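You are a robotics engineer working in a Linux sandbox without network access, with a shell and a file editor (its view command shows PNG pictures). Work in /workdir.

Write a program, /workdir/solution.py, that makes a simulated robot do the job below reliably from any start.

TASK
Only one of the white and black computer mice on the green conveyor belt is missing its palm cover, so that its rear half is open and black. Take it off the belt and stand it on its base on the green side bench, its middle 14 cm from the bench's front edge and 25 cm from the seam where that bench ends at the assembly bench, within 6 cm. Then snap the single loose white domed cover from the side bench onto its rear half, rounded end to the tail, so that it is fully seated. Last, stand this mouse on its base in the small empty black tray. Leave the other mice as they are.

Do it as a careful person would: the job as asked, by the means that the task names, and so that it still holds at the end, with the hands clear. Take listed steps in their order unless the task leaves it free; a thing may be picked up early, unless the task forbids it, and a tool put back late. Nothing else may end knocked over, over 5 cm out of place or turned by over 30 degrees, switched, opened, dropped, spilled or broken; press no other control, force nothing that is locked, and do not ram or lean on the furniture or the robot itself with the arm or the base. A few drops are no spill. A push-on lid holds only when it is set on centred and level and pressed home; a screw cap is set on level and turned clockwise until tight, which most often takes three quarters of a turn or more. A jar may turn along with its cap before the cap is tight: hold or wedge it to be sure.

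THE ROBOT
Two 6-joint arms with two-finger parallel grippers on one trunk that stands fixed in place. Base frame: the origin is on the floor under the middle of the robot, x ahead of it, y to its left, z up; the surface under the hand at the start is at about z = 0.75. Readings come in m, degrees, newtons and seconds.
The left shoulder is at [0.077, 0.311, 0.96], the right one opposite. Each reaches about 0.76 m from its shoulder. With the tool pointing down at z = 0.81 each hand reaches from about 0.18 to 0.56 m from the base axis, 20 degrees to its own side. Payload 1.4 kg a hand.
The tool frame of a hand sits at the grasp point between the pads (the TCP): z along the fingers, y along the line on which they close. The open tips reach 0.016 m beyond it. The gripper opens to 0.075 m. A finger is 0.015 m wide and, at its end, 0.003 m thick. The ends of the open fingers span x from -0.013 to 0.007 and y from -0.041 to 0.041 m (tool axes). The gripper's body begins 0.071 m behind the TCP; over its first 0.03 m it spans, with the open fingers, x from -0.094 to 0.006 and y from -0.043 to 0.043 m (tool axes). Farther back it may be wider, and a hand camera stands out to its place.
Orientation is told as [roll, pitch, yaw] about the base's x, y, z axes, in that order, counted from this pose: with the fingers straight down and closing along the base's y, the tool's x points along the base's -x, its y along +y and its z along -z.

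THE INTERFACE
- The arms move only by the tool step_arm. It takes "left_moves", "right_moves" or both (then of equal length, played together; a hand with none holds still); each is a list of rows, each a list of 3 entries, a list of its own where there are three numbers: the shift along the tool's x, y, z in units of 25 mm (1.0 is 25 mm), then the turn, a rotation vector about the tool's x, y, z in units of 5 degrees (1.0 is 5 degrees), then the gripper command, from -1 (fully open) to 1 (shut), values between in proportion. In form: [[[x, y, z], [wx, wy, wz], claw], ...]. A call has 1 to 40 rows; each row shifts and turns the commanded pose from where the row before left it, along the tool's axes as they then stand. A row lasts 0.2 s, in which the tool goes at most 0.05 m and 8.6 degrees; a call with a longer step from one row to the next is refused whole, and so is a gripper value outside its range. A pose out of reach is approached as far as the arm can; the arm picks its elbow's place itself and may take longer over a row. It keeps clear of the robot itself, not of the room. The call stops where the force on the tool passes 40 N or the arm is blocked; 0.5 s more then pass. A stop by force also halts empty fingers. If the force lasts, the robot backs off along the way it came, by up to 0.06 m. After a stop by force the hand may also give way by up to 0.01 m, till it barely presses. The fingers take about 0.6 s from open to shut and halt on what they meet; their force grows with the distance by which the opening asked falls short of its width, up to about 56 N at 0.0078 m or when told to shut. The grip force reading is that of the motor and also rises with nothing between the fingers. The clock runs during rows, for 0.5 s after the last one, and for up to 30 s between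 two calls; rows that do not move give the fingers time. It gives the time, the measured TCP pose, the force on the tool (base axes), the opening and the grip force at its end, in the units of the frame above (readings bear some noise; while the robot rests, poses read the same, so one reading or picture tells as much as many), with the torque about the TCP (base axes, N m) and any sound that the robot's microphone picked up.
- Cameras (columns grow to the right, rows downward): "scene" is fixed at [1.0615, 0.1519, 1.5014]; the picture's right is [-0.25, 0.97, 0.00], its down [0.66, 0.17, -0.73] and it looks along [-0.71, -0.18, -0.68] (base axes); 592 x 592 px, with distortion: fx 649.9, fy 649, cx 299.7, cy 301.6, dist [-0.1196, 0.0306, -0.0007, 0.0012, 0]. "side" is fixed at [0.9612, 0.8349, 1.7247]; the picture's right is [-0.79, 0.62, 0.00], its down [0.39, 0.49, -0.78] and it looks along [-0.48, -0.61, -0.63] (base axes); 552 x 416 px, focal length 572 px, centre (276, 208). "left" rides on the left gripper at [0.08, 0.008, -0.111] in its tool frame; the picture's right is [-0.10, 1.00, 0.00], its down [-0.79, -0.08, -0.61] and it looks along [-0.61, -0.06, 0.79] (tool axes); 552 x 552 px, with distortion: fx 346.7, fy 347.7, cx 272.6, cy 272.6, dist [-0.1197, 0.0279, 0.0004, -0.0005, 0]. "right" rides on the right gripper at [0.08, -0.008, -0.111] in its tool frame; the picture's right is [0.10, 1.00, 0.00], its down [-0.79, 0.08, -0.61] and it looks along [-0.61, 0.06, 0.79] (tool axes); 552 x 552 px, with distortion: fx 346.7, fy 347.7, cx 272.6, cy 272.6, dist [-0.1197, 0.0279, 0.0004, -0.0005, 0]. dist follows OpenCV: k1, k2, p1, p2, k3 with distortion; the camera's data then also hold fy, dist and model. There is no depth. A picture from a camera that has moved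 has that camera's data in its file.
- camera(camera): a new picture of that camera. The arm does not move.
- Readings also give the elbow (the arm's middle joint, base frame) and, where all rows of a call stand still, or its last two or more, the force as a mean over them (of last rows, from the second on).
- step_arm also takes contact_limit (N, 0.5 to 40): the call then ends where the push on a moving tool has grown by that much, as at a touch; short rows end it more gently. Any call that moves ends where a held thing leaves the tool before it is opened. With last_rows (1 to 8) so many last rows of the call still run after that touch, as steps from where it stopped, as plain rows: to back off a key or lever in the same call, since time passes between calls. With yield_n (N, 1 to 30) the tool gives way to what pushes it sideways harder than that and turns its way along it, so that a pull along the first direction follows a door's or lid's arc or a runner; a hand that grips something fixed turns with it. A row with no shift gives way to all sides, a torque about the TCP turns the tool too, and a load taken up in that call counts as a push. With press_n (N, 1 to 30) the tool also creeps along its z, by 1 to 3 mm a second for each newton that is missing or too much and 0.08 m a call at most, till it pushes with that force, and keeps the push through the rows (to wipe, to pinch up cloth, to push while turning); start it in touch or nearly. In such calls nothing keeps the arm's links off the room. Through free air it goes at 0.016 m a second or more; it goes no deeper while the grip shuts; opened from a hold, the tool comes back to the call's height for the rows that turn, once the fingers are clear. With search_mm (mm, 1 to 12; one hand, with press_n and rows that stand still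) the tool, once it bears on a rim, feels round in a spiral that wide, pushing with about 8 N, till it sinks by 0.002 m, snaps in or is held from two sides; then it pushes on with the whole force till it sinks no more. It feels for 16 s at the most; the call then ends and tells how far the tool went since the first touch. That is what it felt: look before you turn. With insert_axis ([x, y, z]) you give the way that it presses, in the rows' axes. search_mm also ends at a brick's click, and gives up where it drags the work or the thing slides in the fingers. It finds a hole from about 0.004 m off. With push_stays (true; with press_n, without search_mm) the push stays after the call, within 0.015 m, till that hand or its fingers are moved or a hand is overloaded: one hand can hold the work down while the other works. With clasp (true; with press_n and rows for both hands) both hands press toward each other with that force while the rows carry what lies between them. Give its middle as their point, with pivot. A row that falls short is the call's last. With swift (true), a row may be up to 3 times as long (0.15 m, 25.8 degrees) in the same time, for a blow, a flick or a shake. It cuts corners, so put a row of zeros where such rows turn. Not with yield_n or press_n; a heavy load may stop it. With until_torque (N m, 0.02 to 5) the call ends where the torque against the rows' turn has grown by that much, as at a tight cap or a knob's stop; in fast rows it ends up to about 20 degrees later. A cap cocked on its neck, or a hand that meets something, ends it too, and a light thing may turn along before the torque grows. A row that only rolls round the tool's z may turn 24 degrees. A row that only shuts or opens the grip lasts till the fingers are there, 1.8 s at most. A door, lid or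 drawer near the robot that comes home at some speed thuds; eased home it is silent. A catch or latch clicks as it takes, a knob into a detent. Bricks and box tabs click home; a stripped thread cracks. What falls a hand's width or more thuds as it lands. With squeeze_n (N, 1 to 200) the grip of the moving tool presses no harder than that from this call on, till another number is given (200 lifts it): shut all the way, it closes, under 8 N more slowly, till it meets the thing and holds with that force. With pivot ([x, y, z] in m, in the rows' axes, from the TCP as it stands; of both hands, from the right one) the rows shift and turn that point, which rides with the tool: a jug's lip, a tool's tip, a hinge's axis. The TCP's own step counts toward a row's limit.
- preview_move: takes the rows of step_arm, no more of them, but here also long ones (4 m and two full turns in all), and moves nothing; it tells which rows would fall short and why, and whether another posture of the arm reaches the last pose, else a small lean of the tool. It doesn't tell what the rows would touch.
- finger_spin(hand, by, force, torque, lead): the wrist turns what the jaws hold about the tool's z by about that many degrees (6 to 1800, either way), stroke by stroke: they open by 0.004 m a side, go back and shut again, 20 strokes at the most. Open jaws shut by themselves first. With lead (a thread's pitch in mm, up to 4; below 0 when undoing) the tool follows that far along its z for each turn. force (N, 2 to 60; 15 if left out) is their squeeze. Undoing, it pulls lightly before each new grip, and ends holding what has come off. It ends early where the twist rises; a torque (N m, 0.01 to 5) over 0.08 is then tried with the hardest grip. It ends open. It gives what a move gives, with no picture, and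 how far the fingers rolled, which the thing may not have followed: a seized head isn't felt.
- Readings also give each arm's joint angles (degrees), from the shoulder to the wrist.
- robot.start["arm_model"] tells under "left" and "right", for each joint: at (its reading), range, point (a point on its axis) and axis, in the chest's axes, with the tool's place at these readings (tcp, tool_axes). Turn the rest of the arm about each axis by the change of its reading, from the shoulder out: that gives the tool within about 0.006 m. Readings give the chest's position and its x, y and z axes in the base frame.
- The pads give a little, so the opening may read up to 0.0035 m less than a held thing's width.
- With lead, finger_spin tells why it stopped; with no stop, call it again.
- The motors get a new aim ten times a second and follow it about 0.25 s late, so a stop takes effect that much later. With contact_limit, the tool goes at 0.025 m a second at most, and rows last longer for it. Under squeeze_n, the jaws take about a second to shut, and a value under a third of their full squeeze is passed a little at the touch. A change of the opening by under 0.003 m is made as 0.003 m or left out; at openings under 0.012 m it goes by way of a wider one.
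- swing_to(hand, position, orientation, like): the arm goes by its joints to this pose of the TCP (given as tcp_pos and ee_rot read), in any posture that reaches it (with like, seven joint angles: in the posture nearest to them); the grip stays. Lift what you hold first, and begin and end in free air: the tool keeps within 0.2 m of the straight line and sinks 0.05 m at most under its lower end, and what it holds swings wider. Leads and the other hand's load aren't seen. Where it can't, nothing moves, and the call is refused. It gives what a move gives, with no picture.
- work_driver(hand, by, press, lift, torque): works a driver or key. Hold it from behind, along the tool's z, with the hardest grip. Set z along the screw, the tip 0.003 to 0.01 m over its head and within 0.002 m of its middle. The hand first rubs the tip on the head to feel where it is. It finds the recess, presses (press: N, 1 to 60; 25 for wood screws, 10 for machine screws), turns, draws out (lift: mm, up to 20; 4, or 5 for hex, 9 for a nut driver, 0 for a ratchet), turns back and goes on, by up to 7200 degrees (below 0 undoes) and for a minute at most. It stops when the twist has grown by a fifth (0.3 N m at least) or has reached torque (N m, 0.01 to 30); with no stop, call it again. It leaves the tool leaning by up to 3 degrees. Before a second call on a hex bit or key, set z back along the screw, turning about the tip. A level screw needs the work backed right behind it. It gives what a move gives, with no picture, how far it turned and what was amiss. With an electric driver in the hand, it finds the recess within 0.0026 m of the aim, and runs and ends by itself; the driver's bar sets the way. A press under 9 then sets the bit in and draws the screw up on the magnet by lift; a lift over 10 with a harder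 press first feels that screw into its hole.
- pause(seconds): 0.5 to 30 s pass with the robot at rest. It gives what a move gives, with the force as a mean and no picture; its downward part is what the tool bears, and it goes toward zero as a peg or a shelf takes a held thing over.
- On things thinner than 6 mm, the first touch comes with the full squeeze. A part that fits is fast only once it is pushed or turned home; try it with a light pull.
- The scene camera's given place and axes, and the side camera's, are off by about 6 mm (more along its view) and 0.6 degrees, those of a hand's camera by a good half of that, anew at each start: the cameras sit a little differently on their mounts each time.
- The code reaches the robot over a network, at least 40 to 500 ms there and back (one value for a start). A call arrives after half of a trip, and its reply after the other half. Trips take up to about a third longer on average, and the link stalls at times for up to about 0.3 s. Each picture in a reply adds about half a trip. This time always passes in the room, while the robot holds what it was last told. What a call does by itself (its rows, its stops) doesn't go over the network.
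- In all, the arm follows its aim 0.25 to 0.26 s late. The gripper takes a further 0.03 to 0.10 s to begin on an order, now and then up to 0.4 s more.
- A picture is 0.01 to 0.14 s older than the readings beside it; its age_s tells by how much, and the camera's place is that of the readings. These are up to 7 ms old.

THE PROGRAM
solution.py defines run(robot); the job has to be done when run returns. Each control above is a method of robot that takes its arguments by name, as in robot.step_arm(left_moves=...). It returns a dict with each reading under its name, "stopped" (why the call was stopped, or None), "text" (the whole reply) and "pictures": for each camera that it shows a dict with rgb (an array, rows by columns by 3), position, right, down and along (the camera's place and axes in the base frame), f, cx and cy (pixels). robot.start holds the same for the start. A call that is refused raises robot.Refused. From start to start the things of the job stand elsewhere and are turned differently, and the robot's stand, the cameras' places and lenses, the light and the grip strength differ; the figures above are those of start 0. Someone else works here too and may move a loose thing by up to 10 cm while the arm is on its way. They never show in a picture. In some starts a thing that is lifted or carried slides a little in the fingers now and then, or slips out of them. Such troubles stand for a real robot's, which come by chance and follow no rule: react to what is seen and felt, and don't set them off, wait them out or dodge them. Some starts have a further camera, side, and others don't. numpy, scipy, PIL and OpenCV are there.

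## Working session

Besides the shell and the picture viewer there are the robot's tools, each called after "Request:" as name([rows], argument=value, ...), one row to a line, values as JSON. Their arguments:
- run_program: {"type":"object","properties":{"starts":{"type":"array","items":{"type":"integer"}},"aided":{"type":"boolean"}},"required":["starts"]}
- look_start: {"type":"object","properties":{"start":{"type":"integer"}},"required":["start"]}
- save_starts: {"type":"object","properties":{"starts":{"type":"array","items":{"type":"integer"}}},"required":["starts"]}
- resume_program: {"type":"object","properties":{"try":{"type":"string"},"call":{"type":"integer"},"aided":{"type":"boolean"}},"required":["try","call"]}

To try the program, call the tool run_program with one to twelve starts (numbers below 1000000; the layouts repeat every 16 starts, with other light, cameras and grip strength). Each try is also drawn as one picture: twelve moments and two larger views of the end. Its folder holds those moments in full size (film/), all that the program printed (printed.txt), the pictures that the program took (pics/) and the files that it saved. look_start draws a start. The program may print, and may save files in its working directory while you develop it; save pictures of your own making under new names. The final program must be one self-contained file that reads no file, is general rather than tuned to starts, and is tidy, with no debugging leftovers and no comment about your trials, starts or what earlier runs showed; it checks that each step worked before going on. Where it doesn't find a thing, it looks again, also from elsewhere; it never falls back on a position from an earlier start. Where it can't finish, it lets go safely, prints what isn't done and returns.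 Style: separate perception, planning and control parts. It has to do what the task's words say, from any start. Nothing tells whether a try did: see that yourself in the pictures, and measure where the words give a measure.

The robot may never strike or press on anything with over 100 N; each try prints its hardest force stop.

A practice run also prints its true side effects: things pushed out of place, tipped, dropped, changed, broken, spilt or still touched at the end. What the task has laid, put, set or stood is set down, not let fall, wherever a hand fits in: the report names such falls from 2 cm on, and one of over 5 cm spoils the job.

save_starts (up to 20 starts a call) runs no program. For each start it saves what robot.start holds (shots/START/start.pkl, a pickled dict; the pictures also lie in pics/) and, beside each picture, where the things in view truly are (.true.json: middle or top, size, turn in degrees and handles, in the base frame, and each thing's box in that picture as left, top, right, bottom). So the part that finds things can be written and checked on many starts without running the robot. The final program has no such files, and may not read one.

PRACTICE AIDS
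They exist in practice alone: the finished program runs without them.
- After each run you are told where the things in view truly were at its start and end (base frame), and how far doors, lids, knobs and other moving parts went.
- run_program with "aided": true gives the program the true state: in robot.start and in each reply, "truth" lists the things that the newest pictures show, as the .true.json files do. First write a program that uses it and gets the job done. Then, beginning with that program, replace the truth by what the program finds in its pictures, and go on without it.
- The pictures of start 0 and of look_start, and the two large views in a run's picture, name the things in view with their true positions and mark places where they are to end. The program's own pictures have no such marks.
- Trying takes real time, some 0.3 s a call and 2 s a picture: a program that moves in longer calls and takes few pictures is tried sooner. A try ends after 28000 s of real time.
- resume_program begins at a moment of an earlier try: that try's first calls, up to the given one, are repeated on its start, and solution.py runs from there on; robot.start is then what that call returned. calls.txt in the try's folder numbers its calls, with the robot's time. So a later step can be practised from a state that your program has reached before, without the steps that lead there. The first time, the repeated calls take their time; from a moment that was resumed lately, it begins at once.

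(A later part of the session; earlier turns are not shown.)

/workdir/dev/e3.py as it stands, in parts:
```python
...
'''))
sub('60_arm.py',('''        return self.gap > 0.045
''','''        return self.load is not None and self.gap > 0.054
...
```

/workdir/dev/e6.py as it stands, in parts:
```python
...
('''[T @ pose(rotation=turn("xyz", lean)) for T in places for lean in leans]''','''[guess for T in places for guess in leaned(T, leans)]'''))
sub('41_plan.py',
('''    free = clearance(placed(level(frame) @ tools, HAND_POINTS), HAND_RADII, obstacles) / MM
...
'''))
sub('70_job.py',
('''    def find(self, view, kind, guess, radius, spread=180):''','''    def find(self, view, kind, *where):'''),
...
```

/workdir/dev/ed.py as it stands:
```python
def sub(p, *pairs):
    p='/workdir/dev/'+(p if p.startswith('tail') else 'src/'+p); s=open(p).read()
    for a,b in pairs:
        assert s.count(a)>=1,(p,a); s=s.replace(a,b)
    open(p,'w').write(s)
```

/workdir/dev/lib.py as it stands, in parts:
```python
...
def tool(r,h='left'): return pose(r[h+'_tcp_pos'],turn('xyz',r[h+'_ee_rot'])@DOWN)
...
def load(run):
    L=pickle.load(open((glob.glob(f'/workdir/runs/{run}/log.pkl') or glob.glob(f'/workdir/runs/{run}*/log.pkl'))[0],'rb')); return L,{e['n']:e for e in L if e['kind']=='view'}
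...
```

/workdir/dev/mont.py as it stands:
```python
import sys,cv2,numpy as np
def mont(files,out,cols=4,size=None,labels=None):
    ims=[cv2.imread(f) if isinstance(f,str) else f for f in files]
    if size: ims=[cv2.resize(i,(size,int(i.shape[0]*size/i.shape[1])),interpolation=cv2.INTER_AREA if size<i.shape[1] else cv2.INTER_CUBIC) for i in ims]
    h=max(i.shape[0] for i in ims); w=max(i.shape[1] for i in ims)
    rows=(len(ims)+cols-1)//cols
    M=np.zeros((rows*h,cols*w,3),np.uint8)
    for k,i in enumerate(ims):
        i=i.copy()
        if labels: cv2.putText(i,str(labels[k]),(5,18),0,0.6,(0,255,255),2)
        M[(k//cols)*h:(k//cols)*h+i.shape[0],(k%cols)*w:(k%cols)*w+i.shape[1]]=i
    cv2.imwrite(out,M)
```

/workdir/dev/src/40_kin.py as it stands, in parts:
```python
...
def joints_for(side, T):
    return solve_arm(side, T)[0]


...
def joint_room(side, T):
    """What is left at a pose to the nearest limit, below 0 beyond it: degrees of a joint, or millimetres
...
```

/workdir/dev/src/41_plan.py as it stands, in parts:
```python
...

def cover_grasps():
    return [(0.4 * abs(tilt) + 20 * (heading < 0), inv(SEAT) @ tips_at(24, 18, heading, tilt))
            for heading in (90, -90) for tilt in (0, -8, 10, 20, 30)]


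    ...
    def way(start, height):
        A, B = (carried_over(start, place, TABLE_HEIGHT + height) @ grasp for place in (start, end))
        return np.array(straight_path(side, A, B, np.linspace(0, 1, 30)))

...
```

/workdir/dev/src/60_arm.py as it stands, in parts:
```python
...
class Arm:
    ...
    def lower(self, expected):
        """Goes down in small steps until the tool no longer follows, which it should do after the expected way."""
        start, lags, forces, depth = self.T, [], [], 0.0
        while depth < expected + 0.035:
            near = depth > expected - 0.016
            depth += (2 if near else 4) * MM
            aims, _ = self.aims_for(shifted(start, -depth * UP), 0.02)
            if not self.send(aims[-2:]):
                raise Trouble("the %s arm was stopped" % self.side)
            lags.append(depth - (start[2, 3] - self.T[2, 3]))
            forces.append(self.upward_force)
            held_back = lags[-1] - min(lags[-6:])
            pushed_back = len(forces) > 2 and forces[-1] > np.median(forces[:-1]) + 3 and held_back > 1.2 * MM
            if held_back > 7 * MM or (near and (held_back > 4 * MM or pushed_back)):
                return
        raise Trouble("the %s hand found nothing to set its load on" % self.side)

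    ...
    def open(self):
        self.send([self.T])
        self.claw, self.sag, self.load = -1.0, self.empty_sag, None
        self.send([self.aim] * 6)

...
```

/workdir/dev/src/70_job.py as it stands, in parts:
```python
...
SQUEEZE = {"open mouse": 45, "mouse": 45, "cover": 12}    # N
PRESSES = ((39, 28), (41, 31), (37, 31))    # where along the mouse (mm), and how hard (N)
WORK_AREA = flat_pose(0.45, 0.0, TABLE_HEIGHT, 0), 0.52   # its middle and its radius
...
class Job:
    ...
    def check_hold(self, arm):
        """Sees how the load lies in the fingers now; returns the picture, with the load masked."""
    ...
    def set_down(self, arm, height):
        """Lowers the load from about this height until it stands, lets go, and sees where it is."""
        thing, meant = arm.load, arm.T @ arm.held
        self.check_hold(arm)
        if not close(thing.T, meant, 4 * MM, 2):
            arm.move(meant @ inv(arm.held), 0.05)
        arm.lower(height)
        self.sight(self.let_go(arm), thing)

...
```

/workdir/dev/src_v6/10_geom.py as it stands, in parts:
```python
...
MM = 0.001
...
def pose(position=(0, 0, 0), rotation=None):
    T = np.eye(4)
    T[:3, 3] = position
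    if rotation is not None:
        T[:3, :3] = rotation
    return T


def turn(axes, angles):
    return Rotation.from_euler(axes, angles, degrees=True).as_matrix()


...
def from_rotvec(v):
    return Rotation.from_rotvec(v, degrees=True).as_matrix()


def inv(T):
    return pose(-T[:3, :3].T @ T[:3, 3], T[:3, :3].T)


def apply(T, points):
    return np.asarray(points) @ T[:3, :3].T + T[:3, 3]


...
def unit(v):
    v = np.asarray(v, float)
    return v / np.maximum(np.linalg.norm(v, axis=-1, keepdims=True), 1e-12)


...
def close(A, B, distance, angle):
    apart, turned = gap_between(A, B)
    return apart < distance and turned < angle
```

```bash
cd /workdir/dev; export OMP_NUM_THREADS=1 OPENBLAS_NUM_THREADS=1; python - <<'E'
from ed import *
sub('60_arm.py',
('''        """Goes down in small steps until the tool no longer follows, which it should do after the expected way."""
''','''        """Goes down in small steps until the tool no longer follows, which it should do after the expected way.

        The joints also stick for a step or two in free air; the less the force has grown, the more lag it takes.
        """
'''),
('''            held_back = lags[-1] - min(lags[-6:])
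            pushed_back = len(forces) > 2 and forces[-1] > np.median(forces[:-1]) + 3 and held_back > 1.2 * MM
            if held_back > 7 * MM or (near and (held_back > 4 * MM or pushed_back)):
                return
''','''            held_back = (lags[-1] - min(lags[-6:])) / MM
            pushed_back = max(forces[-1] - np.median(forces[:-1]), 0) if near and len(forces) > 2 else 0
            if held_back > max(7.5 - 1.5 * pushed_back, 1.2):
                return
'''))
sub('70_job.py',
('''        thing, meant = arm.load, arm.T @ arm.held
        self.check_hold(arm)
        if not close(thing.T, meant, 4 * MM, 2):
''','''        thing, meant = arm.load, arm.T @ arm.held
        if thing is self.mouse and held_by_nose(arm.held):
            meant = meant @ TAIL_FIRST
        self.check_hold(arm)
        if not close(thing.T, meant, 4 * MM, 2):
'''),
('''PRESSES = ''','''TAIL_FIRST = pose((0, 0, 3 * MM), turn("x", -3.5))        # the fingers then don't drag the main buttons down
PRESSES = '''))
sub('41_plan.py',
('''def cover_grasps():''','''def held_by_nose(mouse_in_tool):
    return apply(inv(mouse_in_tool), (0, 0, 16 * MM))[1] < -20 * MM


def cover_grasps():'''))
E
sed -n 1,20p src/70_job.py; ./build.sh tail.py
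```

```text
# ======================================================================================
# The job
# ======================================================================================

GOAL_ON_BENCH = pose((0.14, 0.25, 0))       # from the front edge, and from the seam
BENCH_DEPTH = 0.30                          # from the front edge to the belt
SQUEEZE = {"open mouse": 45, "mouse": 45, "cover": 12}    # N
TAIL_FIRST = pose((0, 0, 3 * MM), turn("x", -3.5))        # the fingers then don't drag the main buttons down
PRESSES = ((39, 28), (41, 31), (37, 31))    # where along the mouse (mm), and how hard (N)
WORK_AREA = flat_pose(0.45, 0.0, TABLE_HEIGHT, 0), 0.52   # its middle and its radius
LOOKOUTS = (("right", 0.36, -0.12), ("left", 0.6, 0.2), ("left", 0.36, 0.1), ("right", 0.34, -0.35),
            ("right", 0.6, -0.02), ("left", 0.62, 0.38))
MOST_STEPS, MOST_TROUBLES = 24, 10


def centred(error, slack=1):
    """Whether a cover at this pose relative to its seat lies in its guides."""
    return max(*abs(error[:3, 3]) / MM / [1.4, 1.4, 2.8], np.linalg.norm(rotvec(error)) / 2.2) < slack
1674 ../solution.py
```

Request:
run_program(starts=[200013,210008,200010,220014,220005,220011])

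```text
start 200013: the program ran to its end; ended at 298 s after 167 calls; force stops 0; side effects: none; picture: runs/039_start200013/film.png
truly, at the start (base frame, m): loose-covered mouse middle [0.686, 0.186, 0.772], turned -125.0 degrees; side bench top [0.34, 0.08, 0.75], turned -90.0 degrees; black tray top [0.356, -0.279, 0.754], turned 98.0 degrees; bag of light guides middle [0.355, 0.5, 0.798], turned -90.0 degrees; white palm cover middle [0.34, -0.07, 0.762], turned -90.0 degrees; black parts tray middle [0.356, -0.279, 0.76], turned 98.0 degrees; frosted light guide middle [0.515, -0.215, 0.757], turned -81.0 degrees; left mouse button middle [0.554, 0.639, 0.78], turned to -0.0 degrees (shut 0.0, open 1.0); yellow thumb button middle [0.564, 0.623, 0.775], slid to -0.0 (shut 0.0, open 0.001); left mouse button middle [0.558, -0.024, 0.78], turned to -0.0 degrees (shut 0.0, open 1.0); frosted light guide middle [0.53, -0.238, 0.759], turned 0.0 degrees; frosted light guide middle [0.543, -0.225, 0.752], turned -157.0 degrees; scroll wheel middle [0.555, -0.004, 0.777], turned to -0.0 degrees (shut 0.0, open 360.0); yellow thumb button middle [0.568, -0.04, 0.775], slid to -0.0 (shut 0.0, open 0.001); frosted light guide middle [0.545, -0.239, 0.758], turned -134.0 degrees; frosted light guide middle [0.548, -0.251, 0.76], turned -110.0 degrees
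truly, at the end (base frame, m): loose-covered mouse middle [0.355, -0.28, 0.773], turned 98.0 degrees; side bench top [0.34, 0.08, 0.75], turned -90.0 degrees; black tray top [0.356, -0.279, 0.754], turned 98.0 degrees; bag of light guides middle [0.355, 0.5, 0.798], turned -90.0 degrees; white palm cover middle [0.317, -0.285, 0.778], turned 98.0 degrees; frosted light guide middle [0.345, -0.282, 0.782], turned 98.0 degrees; yellow speed button middle [0.365, -0.279, 0.788], slid to -0.0 (shut 0.0, open 0.001); right mouse button middle [0.384, -0.295, 0.781], turned to -0.0 degrees (shut 0.0, open 1.0); scroll wheel middle [0.389, -0.276, 0.778], turned to -0.0 degrees (shut 0.0, open 360.0); black parts tray middle [0.356, -0.279, 0.76], turned 98.0 degrees; left mouse button middle [0.379, -0.259, 0.781], turned to -0.0 degrees (shut 0.0, open 1.0); yellow thumb button middle [0.364, -0.248, 0.776], slid to -0.0 (shut 0.0, open 0.001); left mouse button middle [0.554, 0.639, 0.78], turned to -0.0 degrees (shut 0.0, open 1.0); yellow thumb button middle [0.564, 0.623, 0.775], slid to -0.0 (shut 0.0, open 0.001); right mouse button middle [0.574, 0.318, 0.78], turned to -0.0 degrees (shut 0.0, open 1.0); scroll wheel middle [0.566, 0.3, 0.777], turned to -0.0 degrees (shut 0.0, open 360.0)
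truly, parts that move: left mouse button turns from 0 (shut) to 1 (open) degrees: -0 at the start, -0 to -0 on the way, -0 at the end; yellow thumb button slides from 0 (shut) to 1 (open) mm: -0 at the start, -0 to -0 on the way, -0 at the end; left mouse button turns from 0 (shut) to 1 (open) degrees: -0 at the start, -0 to -0 on the way, -0 at the end; scroll wheel turns from 0 (shut) to 360 (open) degrees: -0 at the start, -0 to -0 on the way, -0 at the end; left mouse button turns from 0 (shut) to 1 (open) degrees: -0 at the start, -0 to -0 on the way, -0 at the end; yellow speed button slides from 0 (shut) to 1 (open) mm: -0 at the start, -0 to -0 on the way, -0 at the end; right mouse button turns from 0 (shut) to 1 (open) degrees: -0 at the start, -0 to -0 on the way, -0 at the end; left mouse button turns from 0 (shut) to 1 (open) degrees: -0 at the start, -0 to -0 on the way, -0 at the end
Done.
end 167 t=297

start 210008: the program ran to its end; ended at 311 s after 192 calls; force stops 0; side effects: none; picture: runs/039_start210008/film.png
truly, at the start (base frame, m): loose-covered mouse middle [0.695, 0.179, 0.772], turned -116.0 degrees; side bench top [0.34, 0.08, 0.75], turned -90.0 degrees; black tray top [0.366, -0.364, 0.754], turned -168.0 degrees; bag of light guides middle [0.355, 0.5, 0.798], turned -90.0 degrees; white palm cover middle [0.34, -0.07, 0.762], turned -90.0 degrees; frosted light guide middle [0.515, -0.215, 0.757], turned -81.0 degrees; black parts tray middle [0.366, -0.364, 0.76], turned -168.0 degrees; frosted light guide middle [0.53, -0.238, 0.759], turned 0.0 degrees; frosted light guide middle [0.543, -0.225, 0.752], turned -157.0 degrees; frosted light guide middle [0.545, -0.239, 0.758], turned -134.0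 degrees; frosted light guide middle [0.548, -0.251, 0.76], turned -110.0 degrees; frosted light guide middle [0.555, -0.264, 0.77], turned -180.0 degrees; frosted light guide middle [0.556, -0.268, 0.761], turned -111.0 degrees; frosted light guide middle [0.57, -0.252, 0.767], turned 52.0 degrees; frosted light guide middle [0.562, -0.274, 0.754], turned -131.0 degrees; left mouse button middle [0.554, 0.639, 0.78], turned to -0.0 degrees (shut 0.0, open 1.0)
truly, at the end (base frame, m): loose-covered mouse middle [0.37, -0.367, 0.773], turned -161.0 degrees; side bench top [0.34, 0.08, 0.75], turned -90.0 degrees; black tray top [0.366, -0.364, 0.754], turned -168.0 degrees; bag of light guides middle [0.355, 0.5, 0.798], turned -90.0 degrees; yellow thumb button middle [0.337, -0.365, 0.776], slid to -0.0 (shut 0.0, open 0.001); frosted light guide middle [0.373, -0.377, 0.782], turned -161.0 degrees; white palm cover middle [0.382, -0.403, 0.778], turned -162.0 degrees; yellow speed button middle [0.367, -0.357, 0.788], slid to -0.0 (shut 0.0, open 0.001); left mouse button middle [0.344, -0.347, 0.781], turned to -0.0 degrees (shut 0.0, open 1.0); scroll wheel middle [0.359, -0.334, 0.778], turned to -0.0 degrees (shut 0.0, open 360.0); right mouse button middle [0.379, -0.336, 0.781], turned to -0.0 degrees (shut 0.0, open 1.0); black parts tray middle [0.366, -0.364, 0.76], turned -168.0 degrees; left mouse button middle [0.554, 0.639, 0.78], turned to -0.0 degrees (shut 0.0, open 1.0); yellow thumb button middle [0.564, 0.623, 0.775], slid to -0.0 (shut 0.0, open 0.001); scroll wheel middle [0.55, 0.659, 0.777], turned to -0.0 degrees (shut 0.0, open 360.0); yellow speed button middle [0.574, 0.653, 0.787], slid to -0.0 (shut 0.0, open 0.001)
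truly, parts that move: left mouse button turns from 0 (shut) to 1 (open) degrees: -0 at the start, -0 to -0 on the way, -0 at the end; yellow thumb button slides from 0 (shut) to 1 (open) mm: -0 at the start, -0 to -0 on the way, -0 at the end; scroll wheel turns from 0 (shut) to 360 (open) degrees: -0 at the start, -0 to -0 on the way, -0 at the end; yellow speed button slides from 0 (shut) to 1 (open) mm: -0 at the start, -0 to -0 on the way, -0 at the end; right mouse button turns from 0 (shut) to 1 (open) degrees: -0 at the start, -0 to -0 on the way, -0 at the end; right mouse button turns from 0 (shut) to 1 (open) degrees: -0 at the start, -0 to -0 on the way, -0 at the end; scroll wheel turns from 0 (shut) to 360 (open) degrees: -0 at the start, -0 to -0 on the way, -0 at the end; left mouse button turns from 0 (shut) to 1 (open) degrees: -0 at the start, -0 to -0 on the way, -0 at the end
Looking again, because the left arm was stopped
Done.
end 192 t=310

start 200010: the program ran to its end; ended at 264 s after 159 calls; force stops 0; side effects: none; picture: runs/039_start200010/film.png
truly, at the start (base frame, m): loose-covered mouse middle [0.696, 0.188, 0.772], turned -93.0 degrees; side bench top [0.39, 0.18, 0.75], turned -90.0 degrees; black tray top [0.421, -0.154, 0.754], turned 13.0 degrees; white palm cover middle [0.39, 0.03, 0.762], turned -90.0 degrees; black parts tray middle [0.421, -0.154, 0.76], turned 13.0 degrees; frosted light guide middle [0.565, -0.115, 0.757], turned -81.0 degrees; frosted light guide middle [0.58, -0.138, 0.759], turned 0.0 degrees; scroll wheel middle [0.605, 0.096, 0.777], turned to -0.0 degrees (shut 0.0, open 360.0); frosted light guide middle [0.593, -0.125, 0.752], turned -157.0 degrees; frosted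 light guide middle [0.595, -0.139, 0.758], turned -134.0 degrees; right mouse button middle [0.618, 0.111, 0.78], turned to -0.0 degrees (shut 0.0, open 1.0); frosted light guide middle [0.598, -0.151, 0.76], turned -110.0 degrees; left mouse button middle [0.608, 0.076, 0.78], turned to -0.0 degrees (shut 0.0, open 1.0); frosted light guide middle [0.605, -0.164, 0.77], turned -179.0 degrees; frosted light guide middle [0.606, -0.168, 0.761], turned -111.0 degrees; yellow speed button middle [0.629, 0.089, 0.787], slid to -0.0 (shut 0.0, open 0.001)
truly, at the end (base frame, m): loose-covered mouse middle [0.417, -0.15, 0.773], turned -153.0 degrees; side bench top [0.39, 0.18, 0.75], turned -90.0 degrees; black tray top [0.421, -0.154, 0.754], turned 13.0 degrees; bag of light guides middle [0.405, 0.601, 0.798], turned -90.0 degrees; white palm cover middle [0.434, -0.184, 0.778], turned -153.0 degrees; yellow thumb button middle [0.384, -0.152, 0.776], slid to -0.0 (shut 0.0, open 0.001); frosted light guide middle [0.422, -0.159, 0.782], turned -153.0 degrees; yellow speed button middle [0.412, -0.141, 0.788], slid to -0.0 (shut 0.0, open 0.001); left mouse button middle [0.389, -0.134, 0.781], turned to -0.0 degrees (shut 0.0, open 1.0); scroll wheel middle [0.616, 0.4, 0.777], turned to -0.0 degrees (shut 0.0, open 360.0); black parts tray middle [0.421, -0.154, 0.76], turned 13.0 degrees; right mouse button middle [0.624, 0.418, 0.78], turned to -0.0 degrees (shut 0.0, open 1.0); left mouse button middle [0.624, 0.382, 0.78], turned to -0.0 degrees (shut 0.0, open 1.0); scroll wheel middle [0.401, -0.119, 0.778], turned to -0.0 degrees (shut 0.0, open 360.0); yellow speed button middle [0.641, 0.4, 0.787], slid to -0.0 (shut 0.0, open 0.001); right mouse button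 middle [0.421, -0.118, 0.781], turned to -0.0 degrees (shut 0.0, open 1.0)
truly, parts that move: scroll wheel turns from 0 (shut) to 360 (open) degrees: -0 at the start, -0 to -0 on the way, -0 at the end; right mouse button turns from 0 (shut) to 1 (open) degrees: -0 at the start, -0 to -0 on the way, -0 at the end; left mouse button turns from 0 (shut) to 1 (open) degrees: -0 at the start, -0 to -0 on the way, -0 at the end; yellow speed button slides from 0 (shut) to 1 (open) mm: -0 at the start, -0 to -0 on the way, -0 at the end; yellow thumb button slides from 0 (shut) to 1 (open) mm: -0 at the start, -0 to -0 on the way, -0 at the end; scroll wheel turns from 0 (shut) to 360 (open) degrees: -0 at the start, -0 to -0 on the way, -0 at the end; right mouse button turns from 0 (shut) to 1 (open) degrees: -0 at the start, -0 to -0 on the way, -0 at the end; left mouse button turns from 0 (shut) to 1 (open) degrees: -0 at the start, -0 to 0.1 on the way, 0.1 at the end
Done.
end 159 t=264

start 220014: the program ran to its end; ended at 265 s after 156 calls; force stops 0; side effects: none; picture: runs/039_start220014/film.png
truly, at the start (base frame, m): loose-covered mouse middle [0.714, 0.155, 0.772], turned -119.0 degrees; side bench top [0.34, 0.08, 0.75], turned -90.0 degrees; black tray top [0.38, -0.287, 0.754], turned -72.0 degrees; black parts tray middle [0.38, -0.287, 0.76], turned -72.0 degrees; white palm cover middle [0.34, -0.07, 0.762], turned -90.0 degrees; frosted light guide middle [0.515, -0.215, 0.757], turned -81.0 degrees; frosted light guide middle [0.53, -0.238, 0.759], turned 0.0 degrees; frosted light guide middle [0.545, -0.239, 0.758], turned -134.0 degrees; frosted light guide middle [0.543, -0.225, 0.752], turned -157.0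 degrees; frosted light guide middle [0.548, -0.251, 0.76], turned -110.0 degrees; frosted light guide middle [0.555, -0.264, 0.77], turned -180.0 degrees; frosted light guide middle [0.556, -0.268, 0.761], turned -111.0 degrees; left mouse button middle [0.574, 0.282, 0.78], turned to -0.0 degrees (shut 0.0, open 1.0); frosted light guide middle [0.57, -0.252, 0.767], turned 52.0 degrees; scroll wheel middle [0.566, 0.3, 0.777], turned to -0.0 degrees (shut 0.0, open 360.0); frosted light guide middle [0.562, -0.274, 0.754], turned -131.0 degrees
truly, at the end (base frame, m): loose-covered mouse middle [0.379, -0.288, 0.773], turned 115.0 degrees; side bench top [0.34, 0.08, 0.75], turned -90.0 degrees; black tray top [0.38, -0.287, 0.754], turned -72.0 degrees; bag of light guides middle [0.355, 0.5, 0.798], turned -90.0 degrees; white palm cover middle [0.344, -0.304, 0.778], turned 116.0 degrees; frosted light guide middle [0.369, -0.292, 0.782], turned 115.0 degrees; yellow speed button middle [0.387, -0.284, 0.788], slid to -0.0 (shut 0.0, open 0.001); right mouse button middle [0.41, -0.293, 0.781], turned to -0.0 degrees (shut 0.0, open 1.0); black parts tray middle [0.38, -0.287, 0.76], turned -72.0 degrees; scroll wheel middle [0.41, -0.273, 0.778], turned to 0.0 degrees (shut 0.0, open 360.0); yellow thumb button middle [0.377, -0.254, 0.776], slid to -0.0 (shut 0.0, open 0.001); left mouse button middle [0.395, -0.26, 0.781], turned to -0.0 degrees (shut 0.0, open 1.0); left mouse button middle [0.554, 0.639, 0.78], turned to -0.0 degrees (shut 0.0, open 1.0); right mouse button middle [0.574, 0.318, 0.78], turned to -0.0 degrees (shut 0.0, open 1.0); scroll wheel middle [0.566, 0.3, 0.777], turned to -0.0 degrees (shut 0.0, open 360.0); frosted light guide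 middle [0.53, -0.238, 0.759], turned 0.0 degrees
truly, parts that move: left mouse button turns from 0 (shut) to 1 (open) degrees: -0 at the start, -0 to -0 on the way, -0 at the end; scroll wheel turns from 0 (shut) to 360 (open) degrees: -0 at the start, -0 to -0 on the way, 0 at the end; right mouse button turns from 0 (shut) to 1 (open) degrees: -0 at the start, -0 to -0 on the way, -0 at the end; right mouse button turns from 0 (shut) to 1 (open) degrees: -0 at the start, -0 to -0 on the way, -0 at the end; yellow thumb button slides from 0 (shut) to 1 (open) mm: -0 at the start, -0 to -0 on the way, -0 at the end; yellow speed button slides from 0 (shut) to 1 (open) mm: -0 at the start, -0 to -0 on the way, -0 at the end; left mouse button turns from 0 (shut) to 1 (open) degrees: -0 at the start, -0 to -0 on the way, -0 at the end; scroll wheel turns from 0 (shut) to 360 (open) degrees: -0 at the start, -0 to -0 on the way, -0 at the end
Done.
end 156 t=264

start 220005: the program ran to its end; ended at 303 s after 167 calls; force stops 0; side effects: none; picture: runs/039_start220005/film.png
truly, at the start (base frame, m): loose-covered mouse middle [0.636, 0.129, 0.772], turned -155.0 degrees; side bench top [0.34, 0.08, 0.75], turned -90.0 degrees; black tray top [0.35, -0.358, 0.754], turned -168.0 degrees; bag of light guides middle [0.355, 0.5, 0.798], turned -90.0 degrees; white palm cover middle [0.34, -0.07, 0.762], turned -90.0 degrees; frosted light guide middle [0.515, -0.215, 0.757], turned -81.0 degrees; frosted light guide middle [0.53, -0.238, 0.759], turned 0.0 degrees; black parts tray middle [0.35, -0.358, 0.76], turned -168.0 degrees; frosted light guide middle [0.545, -0.239, 0.758], turned -134.0 degrees; frosted light guide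 middle [0.543, -0.225, 0.752], turned -157.0 degrees; frosted light guide middle [0.548, -0.251, 0.76], turned -110.0 degrees; frosted light guide middle [0.555, -0.264, 0.77], turned -180.0 degrees; frosted light guide middle [0.556, -0.268, 0.761], turned -111.0 degrees; frosted light guide middle [0.57, -0.252, 0.767], turned 52.0 degrees; frosted light guide middle [0.562, -0.274, 0.754], turned -131.0 degrees; frosted light guide middle [0.57, -0.275, 0.762], turned -8.0 degrees
truly, at the end (base frame, m): loose-covered mouse middle [0.349, -0.357, 0.773], turned 12.0 degrees; side bench top [0.34, 0.08, 0.75], turned -90.0 degrees; black tray top [0.35, -0.358, 0.754], turned -168.0 degrees; bag of light guides middle [0.355, 0.5, 0.798], turned -90.0 degrees; right mouse button middle [0.336, -0.387, 0.781], turned to -0.0 degrees (shut 0.0, open 1.0); yellow speed button middle [0.351, -0.366, 0.788], slid to -0.0 (shut 0.0, open 0.001); scroll wheel middle [0.356, -0.391, 0.778], turned to 0.0 degrees (shut 0.0, open 360.0); left mouse button middle [0.372, -0.379, 0.781], turned to -0.0 degrees (shut 0.0, open 1.0); frosted light guide middle [0.347, -0.347, 0.782], turned 12.0 degrees; yellow thumb button middle [0.382, -0.363, 0.776], slid to -0.0 (shut 0.0, open 0.001); white palm cover middle [0.341, -0.319, 0.778], turned 12.0 degrees; black parts tray middle [0.35, -0.358, 0.76], turned -168.0 degrees; right mouse button middle [0.574, 0.318, 0.78], turned to -0.0 degrees (shut 0.0, open 1.0); scroll wheel middle [0.566, 0.3, 0.777], turned to -0.0 degrees (shut 0.0, open 360.0); frosted light guide middle [0.53, -0.238, 0.759], turned 0.0 degrees; frosted light guide middle [0.556, -0.268, 0.761], turned -111.0 degrees
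truly, parts that move: left mouse button turns from 0 (shut) to 1 (open) degrees: -0 at the start, -0 to -0 on the way, -0 at the end; right mouse button turns from 0 (shut) to 1 (open) degrees: -0 at the start, -0 to -0 on the way, -0 at the end; scroll wheel turns from 0 (shut) to 360 (open) degrees: -0 at the start, -0 to -0 on the way, 0 at the end; right mouse button turns from 0 (shut) to 1 (open) degrees: -0 at the start, -0 to -0 on the way, -0 at the end; yellow thumb button slides from 0 (shut) to 1 (open) mm: -0 at the start, -0 to -0 on the way, -0 at the end; left mouse button turns from 0 (shut) to 1 (open) degrees: -0 at the start, -0 to -0 on the way, -0 at the end; yellow speed button slides from 0 (shut) to 1 (open) mm: -0 at the start, -0 to -0 on the way, -0 at the end; scroll wheel turns from 0 (shut) to 360 (open) degrees: -0 at the start, -0 to -0 on the way, -0 at the end
Done.
end 167 t=302

start 220011: the program ran to its end; ended at 246 s after 156 calls; force stops 0; side effects: none; picture: runs/039_start220011/film.png
truly, at the start (base frame, m): loose-covered mouse middle [0.583, 0.157, 0.772], turned -99.0 degrees; side bench top [0.34, 0.13, 0.75], turned -90.0 degrees; black tray top [0.316, -0.187, 0.754], turned 36.0 degrees; black parts tray middle [0.316, -0.187, 0.76], turned 36.0 degrees; white palm cover middle [0.34, -0.02, 0.762], turned -90.0 degrees; bag of light guides middle [0.355, 0.55, 0.798], turned -90.0 degrees; frosted light guide middle [0.515, -0.165, 0.757], turned -81.0 degrees; frosted light guide middle [0.53, -0.188, 0.759], turned 0.0 degrees; frosted light guide middle [0.543, -0.175, 0.752], turned -157.0 degrees; frosted light guide middle [0.545, -0.189, 0.758], turned -134.0 degrees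; frosted light guide middle [0.548, -0.201, 0.76], turned -110.0 degrees; frosted light guide middle [0.555, -0.214, 0.77], turned -180.0 degrees; frosted light guide middle [0.556, -0.218, 0.761], turned -111.0 degrees; frosted light guide middle [0.57, -0.202, 0.767], turned 52.0 degrees; left mouse button middle [0.558, 0.026, 0.78], turned to -0.0 degrees (shut 0.0, open 1.0); frosted light guide middle [0.562, -0.224, 0.754], turned -131.0 degrees
truly, at the end (base frame, m): loose-covered mouse middle [0.322, -0.187, 0.773], turned -142.0 degrees; side bench top [0.34, 0.13, 0.75], turned -90.0 degrees; black tray top [0.316, -0.187, 0.754], turned 36.0 degrees; bag of light guides middle [0.355, 0.55, 0.798], turned -90.0 degrees; white palm cover middle [0.346, -0.217, 0.778], turned -142.0 degrees; frosted light guide middle [0.329, -0.195, 0.782], turned -142.0 degrees; yellow thumb button middle [0.29, -0.196, 0.776], slid to -0.0 (shut 0.0, open 0.001); yellow speed button middle [0.316, -0.179, 0.788], slid to -0.0 (shut 0.0, open 0.001); left mouse button middle [0.292, -0.177, 0.781], turned to -0.0 degrees (shut 0.0, open 1.0); black parts tray middle [0.316, -0.187, 0.76], turned 36.0 degrees; scroll wheel middle [0.301, -0.159, 0.778], turned to 0.0 degrees (shut 0.0, open 360.0); right mouse button middle [0.32, -0.154, 0.781], turned to -0.0 degrees (shut 0.0, open 1.0); right mouse button middle [0.574, 0.368, 0.78], turned to -0.0 degrees (shut 0.0, open 1.0); scroll wheel middle [0.566, 0.35, 0.777], turned to -0.0 degrees (shut 0.0, open 360.0); left mouse button middle [0.574, 0.332, 0.78], turned to -0.0 degrees (shut 0.0, open 1.0); yellow speed button middle [0.591, 0.35, 0.787], slid to -0.0 (shut 0.0, open 0.001)
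truly, parts that move: left mouse button turns from 0 (shut) to 1 (open) degrees: -0 at the start, -0 to -0 on the way, -0 at the end; right mouse button turns from 0 (shut) to 1 (open) degrees: -0 at the start, -0 to -0 on the way, -0 at the end; scroll wheel turns from 0 (shut) to 360 (open) degrees: -0 at the start, -0 to -0 on the way, 0 at the end; left mouse button turns from 0 (shut) to 1 (open) degrees: -0 at the start, -0 to -0 on the way, -0 at the end; yellow speed button slides from 0 (shut) to 1 (open) mm: -0 at the start, -0 to -0 on the way, -0 at the end; left mouse button turns from 0 (shut) to 1 (open) degrees: -0 at the start, -0 to -0 on the way, -0 at the end; yellow thumb button slides from 0 (shut) to 1 (open) mm: -0 at the start, -0 to -0 on the way, -0 at the end; right mouse button turns from 0 (shut) to 1 (open) degrees: -0 at the start, -0 to -0 on the way, -0 at the end
Done.
end 156 t=245
```

```bash
cd /workdir/runs; for d in 039_*; do echo == $d; grep -E "plan .*open mouse.*room|!|lowered|TROUBLE|in tray" $d/out.txt | cut -c1-170; done
```

```text
== 039_start200010
  plan 4 open mouse (693 190 750 h-2 l0) left y-36 h89 t36 -> (388 186 750 h23 l0) z22  room 38
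  plan 7 open mouse (694 188 750 h-3 l1) left y-36 h89 t36 -> (388 186 750 h30 l0) z36  room 33
lowered 45 expected 36 went 40 F [1.6, 1.1, 3.1, 3.1, 3.4]
   ! 106 step_arm ['heard: snap']
lowered 143 expected 32 went 15 F [-1.4, -2.4, -0.8, -1.2]
in tray [  -3.3   14.8    2.6   -1.1   -3.3 -167.3] False
in tray [  -2.1    6.8    0.9    0.5    1.2 -165.8] True
== 039_start200013
  plan 3 open mouse (681 191 749 h-35 l0) left y-36 h89 t36 -> (342 95 750 h-83 l0) z22  room 36
  plan 6 open mouse (694 184 763 h-35 l4) left y-36 h89 t36 -> (342 95 750 h-83 l0) z22  room 36
lowered 41 expected 23 went 23 F [-2.4, 1.7, 2.9, 0.6, 3.1]
   ! 109 step_arm ['heard: snap']
lowered 160 expected 32 went 37 F [-0.2, -2.6, 1.4, 2.5, 5.3]
in tray [   0.8    2.4    0.8   -0.2    1.2 -180. ] True
== 039_start210008
  plan 3 open mouse (675 167 750 h-25 l0) left y-36 h89 t36 -> (316 97 750 h-98 l0) z22  room 43
  plan 6 open mouse (690 178 744 h-25 l2) left y-36 h89 t36 -> (316 97 750 h-98 l0) z22  room 25
   ! 24 step_arm ['stopped in row 6 (left hand): the held thing left the tool; the commanded pose is now the measured one']
   TROUBLE 24 the left arm was stopped ['stand_on_bench', 'fetch', 'move']
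  plan 30 open mouse (609 154 750 h-31 l0) left y29 h89 t32 -> (316 97 750 h-30 l0) z22  room 31
  plan 33 open mouse (626 167 746 h-31 l2) left y32 h89 t36 -> (316 97 750 h-8 l0) z22  room 23
lowered 69 expected 25 went 28 F [1.6, 1.2, 1.4, 1.9, 4.6]
   ! 128 step_arm ['heard: snap']
lowered 184 expected 32 went 33 F [1.5, -0.7, 1.8, 1.8, 3.6]
in tray [   4.2   -1.9    2.6    0.8    1.6 -172.9] True
== 039_start220005
  plan 3 open mouse (639 130 749 h-64 l0) left y-36 h89 t36 -> (360 100 750 h-75 l0) z22  room 23
  plan 9 open mouse (642 127 755 h-61 l0) left y-36 h89 t36 -> (360 100 750 h-75 l0) z22  room 29
lowered 48 expected 22 went 25 F [3.9, 3.6, 3.9, 3.9, 5.6]
   ! 106 step_arm ['heard: snap']
lowered 160 expected 32 went 33 F [0.9, 1.3, -0.6, 2.2, 7.1]
in tray [-0.5  0.7  1.6 -2.5 -0.2 -0.5] True
== 039_start220011
  plan 3 open mouse (596 158 751 h-8 l0) left y27 h89 t28 -> (354 138 750 h0 l0) z22  room 33
  plan 6 open mouse (581 152 754 h-6 l3) left y25 h89 t24 -> (354 138 750 h0 l0) z22  room 34
lowered 43 expected 23 went 24 F [1.3, 1.8, 1.1, 3.3, 4.8]
   ! 108 step_arm ['heard: snap']
lowered 148 expected 32 went 7 F [-0.4, -0.9, 1.0]
in tray [   5.5   -1.8    1.1    0.1   -0.6 -178.3] True
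== 039_start220014
  plan 3 open mouse (708 182 750 h-30 l0) left y-36 h89 t36 -> (344 118 750 h-90 l0) z22  room 15
  plan 6 open mouse (717 151 760 h-30 l1) left y-35 h89 t40 -> (344 118 750 h-90 l0) z22  room 24
lowered 44 expected 23 went 22 F [0.6, 1.1, 1.8, 1.2, 2.8]
   ! 100 step_arm ['heard: snap']
lowered 149 expected 32 went 36 F [-0.2, 0.8, 1.2, 1.9, 5.0]
in tray [  -0.4    1.6    1.    -0.2    1.1 -172.4] True
```

```bash
cd /workdir/dev; export OMP_NUM_THREADS=1 OPENBLAS_NUM_THREADS=1; cat t35.py; grep -A14 "plan.* mouse (.*room" /workdir/runs/039_start220011/out.txt | tail -32 | cut -c1-150; python t35.py 039_start220011 138-152 left; echo;  grep -A24 "plan.* mouse (.*room" /workdir/runs/039_start200010/out.txt | tail -32 | cut -c1-150; python t35.py 039_start200010 132-148 left
```

```text
from lib import *
L,V=load(sys.argv[1]); a,b=map(int,sys.argv[2].split('-')); h=sys.argv[3] if len(sys.argv)>3 else 'left'
aim=None
for e in L:
    if e['kind']=='call' and h+'_moves' in e['kw']:
        r=e['reply']; T=tool(r,h)
        if aim is None:
            aim=tool(pickle.load(open('/workdir/shots/%s/start.pkl'%sys.argv[1].split('start')[1],'rb')),h)
        for s,w,_ in e['kw'][h+'_moves']: aim=aim@pose(np.array(s)*.025,from_rotvec(np.array(w)*5))
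        if a<=e['n']<=b:
            print(e['n'],'aim',(aim[:3,3]/MM).round(),joints_for(h,aim).round(1),'%.0f'%joint_room(h,aim),'| got',(T[:3,3]/MM).round(),joints_for(h,T).round(1)[1:4],'read',np.array(r[h+'_joint angles'])[[1,3,4]],[l[:90] for l in r['text'].split('\n') if 'reach' in l or 'short' in l])
        if r['stopped'] or 'out of reach' in r['text']: aim=T
      . 26 open mouse ['0.94/399', '0.94/399'] [-0.6  0.  -0.2 -0.   0.1  0.3]
      . 30 open mouse ['0.94/400', '0.93/401', '0.93/402'] [-0.1  0.2 -0.1 -0.  -0.  -0.1]
      . 32 open mouse ['0.92/400', '0.92/400', '0.91/400'] [ 0.  -0.3  0.2  0.1  0.   0. ]
lowered 43 expected 23 went 24 F [1.3, 1.8, 1.1, 3.3, 4.8]
      . 47 open mouse ['0.93/195', '0.93/195'] [ 2.9 -1.4  0.7 -0.7 -0.3  0.1]
# 47 t=90 bring_cover
  plan 47 cover (352 -17 749 h0 l0) left y24 h89 t0 -> (389 136 762 h0 l9) z50  room 48
    ? 51 cover 0.045 ['(331 -30 749 h2 l2)'] 0.1s
    ? 51 open mouse 0.045 ['(336 132 742 h1 l3)'] 0.2s
    ? 51 tray 0.045 ['(321 -204 751 h128 l6)'] 0.1s
--
  plan 114 mouse (349 133 751 h1 l3) left y28 h89 t30 -> (321 -203 755 h-44 l6) z36  room 27
    ? 117 mouse 0.045 ['(346 132 749 h1 l3)'] 0.2s
  plan 117 mouse (346 132 749 h1 l3) left y28 h89 t30 -> (321 -203 755 h-44 l6) z36  room 26
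# 117 t=186 rehearse
    ? 120 tray 0.045 ['(309 -197 754 h128 l4)'] 0.1s
      . 123 tray ['0.94/285', '0.99/292'] [ 4.   3.   2.1 -0.7  0.5 -1.1]
  plan 123 mouse (346 132 749 h1 l3) left y25 h89 t24 -> (311 -192 760 h-52 l4) z36  room 32
      . 127 mouse ['0.25/298', '0.96/307'] [-3.1  4.7  0.4  0.3 -0.6 -1.2]
      . 129 mouse ['0.96/291', '0.96/291'] [ 0.3  0.5  0.8  0.1  0.  -0.1]
      . 131 mouse ['0.93/435', '0.93/434'] [-1.2 -0.6 -0.9 -0.1  0.1 -0.2]
      . 133 mouse ['0.93/482', '0.93/482'] [-1.   0.2 -0.3  0.   0.  -0.1]
      . 135 mouse ['0.92/474', '0.92/474'] [-0.3 -0.1 -0.  -0.1  0.  -0.1]
      . 137 mouse ['0.91/472', '0.91/473', '0.92/474'] [0.3 0.3 0.3 0.  0.1 0.1]
      . 140 mouse ['0.81/475', '0.81/475', '0.82/474'] [-0.4 -0.1 -0.3 -0.1 -0.1 -0.1]
      . 140 tray ['1.00/209', '1.00/210'] [-1.3  0.2  1.3 -0.2  0.2  0.2]
      . 144 mouse ['0.83/475', '0.82/475', '0.83/476'] [ 0.1  0.1  0.2  0.  -0.   0.1]
      . 144 tray ['0.97/210', '1.00/217'] [ 1.  -2.9 -1.1 -0.1 -1.   0.2]
      . 145 mouse ['0.82/475', '0.82/475', '0.82/475'] [ 0. -0.  0.  0. -0.  0.]
lowered 148 expected 32 went 7 F [-0.4, -0.9, 1.0]
      . 152 mouse ['0.30/273', '0.33/282'] None
    ? 152 mouse 0.04 ['(315 -192 758 h-50 l4)'] 0.2s

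--
  plan 112 mouse (388 184 750 h28 l1) left y28 h89 t30 -> (416 -149 753 h-62 l1) z36  room 37
    ? 115 mouse 0.045 ['(389 185 749 h28 l1)'] 0.2s
  plan 115 mouse (389 185 749 h28 l1) left y28 h89 t30 -> (416 -149 753 h-62 l1) z36  room 36
# 115 t=190 rehearse
    ? 118 tray 0.045 ['(421 -150 752 h102 l1)'] 0.1s
      . 121 tray ['0.99/281', '0.99/281'] [ 1.8 -2.5  2.2 -0.2 -0.1  0.3]
  plan 121 mouse (389 185 749 h28 l1) left y28 h89 t30 -> (423 -152 759 h-62 l0) z36  room 36
      . 125 mouse ['0.95/277', '0.95/277'] [-0.1  2.8 -0.3  0.2  0.2  0.6]
      . 127 mouse ['0.94/416', '0.94/416'] [ 0.6  0.1 -0.6  0.   0.1  0. ]
      . 129 mouse ['0.94/487', '0.94/487'] [ 0.9 -0.6 -0.3  0.1  0.  -0.2]
      . 131 mouse ['0.94/483', '0.93/483'] [-0.3 -0.1  0.   0.   0.   0.3]
      . 133 mouse ['0.90/483', '0.90/483', '0.90/482'] [ 0.   0.  -0.1  0.1  0.   0. ]
      . 135 mouse ['0.86/483', '0.86/481', '0.84/479'] [-0.1 -0.4  0.   0.  -0.  -0. ]
      . 135 tray ['0.99/207', '0.99/201'] [-2.3 -1.4  0.1 -0.1  0.1 -0.3]
      . 138 mouse ['0.85/480', '0.85/480', '0.84/480'] [ 0.3 -0.2 -0.  -0.   0.   0.1]
      . 138 tray ['1.00/225', '1.00/219'] [ 0.5 -0.7  0.5  0.  -0.3  0.1]
      . 139 mouse ['0.85/480', '0.85/479', '0.85/479'] [ 0.1  0.   0.  -0.1 -0.  -0.1]
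lowered 143 expected 32 went 15 F [-1.4, -2.4, -0.8, -1.2]
      . 148 mouse ['0.30/303', '0.37/279'] None
    ? 148 mouse 0.04 ['(417 -147 756 h-63 l1)'] 0.2s
      . 151 mouse ['0.82/220', '0.82/220'] [ 0.2 -2.3 -1.9 -0.1  0.  -0.1]
      . 151 tray ['0.63/212', '0.69/196'] [-0.2 -4.2 -4.2  2.8 -0.4  1.1]
in tray [  -3.3   14.8    2.6   -1.1   -3.3 -167.3] False
# 151 t=244 stand_in_tray
    ? 156 mouse 0.045 ['(411 -153 754 h-61 l1)'] 0.2s
    ? 156 tray 0.045 ['(415 -159 753 h104 l2)'] 0.1s
      . 158 mouse ['0.89/228', '0.89/228'] [ 0.6  0.4 -0.7 -0.1 -0.1 -0.1]
      . 158 tray ['0.94/220', '0.94/220'] [-0.6 -0.5 -0.6  0.1 -0.  -0. ]
in tray [  -2.1    6.8    0.9    0.5    1.2 -165.8] True
Done.
end 159 t=264Traceback (most recent call last):
  File "/workdir/dev/t35.py", line 8, in <module>
    aim=tool(pickle.load(open('/workdir/shots/%s/start.pkl'%sys.argv[1].split('start')[1],'rb')),h)
                         ~~~~^^^^^^^^^^^^^^^^^^^^^^^^^^^^^^^^^^^^^^^^^^^^^^^^^^^^^^^^^^^^^^^^^^
FileNotFoundError: [Errno 2] No such file or directory: '/workdir/shots/220011/start.pkl'
Traceback (most recent call last):
  File "/workdir/dev/t35.py", line 8, in <module>
    aim=tool(pickle.load(open('/workdir/shots/%s/start.pkl'%sys.argv[1].split('start')[1],'rb')),h)
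                         ~~~~^^^^^^^^^^^^^^^^^^^^^^^^^^^^^^^^^^^^^^^^^^^^^^^^^^^^^^^^^^^^^^^^^^
FileNotFoundError: [Errno 2] No such file or directory: '/workdir/shots/200010/start.pkl'
```

```bash
cd /workdir/dev; export OMP_NUM_THREADS=1 OPENBLAS_NUM_THREADS=1; cat > t35.py <<'E'
from lib import *
L,V=load(sys.argv[1]); a,b=map(int,sys.argv[2].split('-')); h=sys.argv[3] if len(sys.argv)>3 else 'left'
aim=None
d=json.load(open('/workdir/runs/%s/pics/000_%s.json'%(sys.argv[1],h)))
def cam(d): return pose(d['position'],np.array([d['right'],d['down'],d['along']]).T)
v=next(e for e in L if e['kind']=='view' and e['side']==h)
for e in L:
    if e['kind']=='call' and h+'_moves' in e['kw']:
        r=e['reply']; T=tool(r,h)
        if aim is None:
            p=[x for x in L if x['kind']=='call' and x['n']<e['n'] and h+'_tcp_pos' in x['reply']]
            aim=tool(p[-1]['reply'],h) if p else None
            if aim is None:
                y=-.1229 if h=='right' else .5088
                aim=cam(d)@inv(pose([.08,.008,-.111],np.array([unit([-.1,1,0]),unit([-.79,-.08,-.61]),unit([-.61,-.06,.79])]).T)); aim[:3,:3]=Rotation.from_matrix(aim[:3,:3]).as_matrix()
        for s,w,_ in e['kw'][h+'_moves']: aim=aim@pose(np.array(s)*.025,from_rotvec(np.array(w)*5))
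        if a<=e['n']<=b:
            print(e['n'],len(e['kw'][h+'_moves']),'aim',(aim[:3,3]/MM).round(),joints_for(h,aim).round(1)[1:4],'%.0f'%joint_room(h,aim),'| got',(T[:3,3]/MM).round(),joints_for(h,T).round(1)[1:4],'read',np.array(r[h+'_joint angles'])[[1,3,4]],'F',r[h+'_wrist_force'][2],[l[:90] for l in r['text'].split('\n') if 'reach' in l or 'short' in l])
        if r['stopped'] or 'out of reach' in r['text']: aim=T
E
python t35.py 039_start220011 136-152 left; echo; python t35.py 039_start200010 132-148 left
```

```text
136 6 aim [375. 140. 812.] [ 17.9 125.8  13.3] 34 | got [368. 141. 804.] [ 18.7 126.5  13.1] read [ 18.7 126.6  13.1] F -4.5 []
138 20 aim [ 326. -206.  811.] [68.7 36.6 51.7] 9 | got [ 328. -206.  814.] [68.7 35.8 52.4] read [68.8 35.7 52.5] F -0.6 []
139 3 aim [ 328. -209.  822.] [67.1 37.5 51.1] 10 | got [ 324. -205.  811.] [68.6 36.7 52.1] read [68.7 36.4 52.3] F -1.1 []
141 3 aim [ 329. -206.  825.] [61.7 48.  43.5] 22 | got [ 325. -205.  813.] [63.8 46.1 45.1] read [63.8 46.2 45. ] F -1.2 []
142 3 aim [ 329. -207.  826.] [61.4 48.3 43.3] 22 | got [ 324. -205.  813.] [63.7 46.2 45. ] read [63.7 46.3 45. ] F -3.1 []
143 3 aim [ 330. -206.  828.] [61.2 48.5 43. ] 22 | got [ 326. -205.  814.] [63.1 47.4 44. ] read [63.1 47.4 44. ] F -0.8 []
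146 2 aim [ 329. -204.  810.] [63.  48.8 42.2] 23 | got [ 326. -205.  807.] [63.2 49.  42.1] read [63.2 48.8 42.2] F -0.4 []
147 2 aim [ 329. -206.  809.] [63.2 48.7 41.8] 23 | got [ 326. -205.  808.] [63.1 49.  42.1] read [63.2 48.9 42.2] F -0.9 []
148 2 aim [ 330. -206.  805.] [63.4 49.3 40.8] 23 | got [ 327. -208.  807.] [63.6 48.3 41.9] read [63.6 48.3 41.9] F 1.0 []
149 1 aim [ 329. -208.  808.] [63.8 47.6 42.3] 21 | got [ 326. -209.  809.] [63.9 47.1 42.8] read [63.9 47.3 42.7] F -0.9 []
150 6 aim [ 329. -208.  808.] [63.8 47.6 42.3] 21 | got [ 327. -209.  811.] [64.  46.7 43.1] read [63.9 46.8 43.1] F -1.1 []
151 7 aim [ 331. -208.  858.] [64.1 35.6 54.2] 8 | got [ 328. -210.  858.] [63.8 36.4 53.4] read [63.8 36.5 53.5] F -1.7 []

132 6 aim [415. 194. 812.] [ 22.3 119.5  19.2] 40 | got [408. 195. 802.] [ 23.6 120.3  18.7] read [ 23.6 120.4  18.7] F -3.6 []
134 21 aim [ 433. -171.  811.] [72.1 31.1 48.1] 5 | got [ 432. -168.  810.] [70.9 33.7 47. ] read [71.  33.5 47.1] F -0.6 []
136 3 aim [ 432. -170.  810.] [73.2 29.2 49.7] 3 | got [ 430. -170.  808.] [73.3 29.2 49.9] read [74.  27.9 50.6] F -0.5 []
137 3 aim [ 433. -175.  823.] [71.9 29.2 49.4] 3 | got [ 430. -172.  810.] [73.2 29.2 49.7] read [73.7 28.1 50.3] F -2.6 []
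140 2 aim [ 431. -170.  803.] [73.9 29.2 49.2] 3 | got [ 428. -170.  798.] [73.9 30.1 48.9] read [73.9 30.2 48.9] F -1.4 []
141 2 aim [ 433. -174.  813.] [72.7 29.9 48.4] 4 | got [ 429. -170.  799.] [72.4 33.2 46.6] read [72.6 32.8 46.9] F -2.4 []
142 2 aim [ 431. -172.  798.] [74.1 30.2 47.9] 4 | got [ 428. -171.  796.] [73.1 32.5 46.7] read [73.3 32.2 46.8] F -0.8 []
143 2 aim [ 433. -172.  794.] [74.1 31.  46.7] 4 | got [ 430. -171.  795.] [73.3 32.4 46.3] read [73.3 32.5 46.2] F -1.2 []
144 1 aim [ 431. -171.  796.] [73.3 32.3 46.4] 5 | got [ 428. -170.  788.] [73.2 33.9 45.6] read [73.1 34.  45.5] F -1.6 []
145 6 aim [ 431. -171.  796.] [73.3 32.3 46.4] 5 | got [ 429. -171.  793.] [73.4 32.4 46.5] read [73.5 32.4 46.5] F -0.8 []
146 7 aim [ 429. -166.  854.] [68.3 29.2 53.7] 3 | got [ 426. -165.  837.] [69.2 30.8 52.4] read [69.1 31.1 52.3] F -2.0 []
147 3 aim [ 425. -165.  841.] [69.6 29.2 53.8] 3 | got [ 425. -165.  839.] [69.1 30.6 52.8] read [69.  30.7 52.8] F -0.2 []
```

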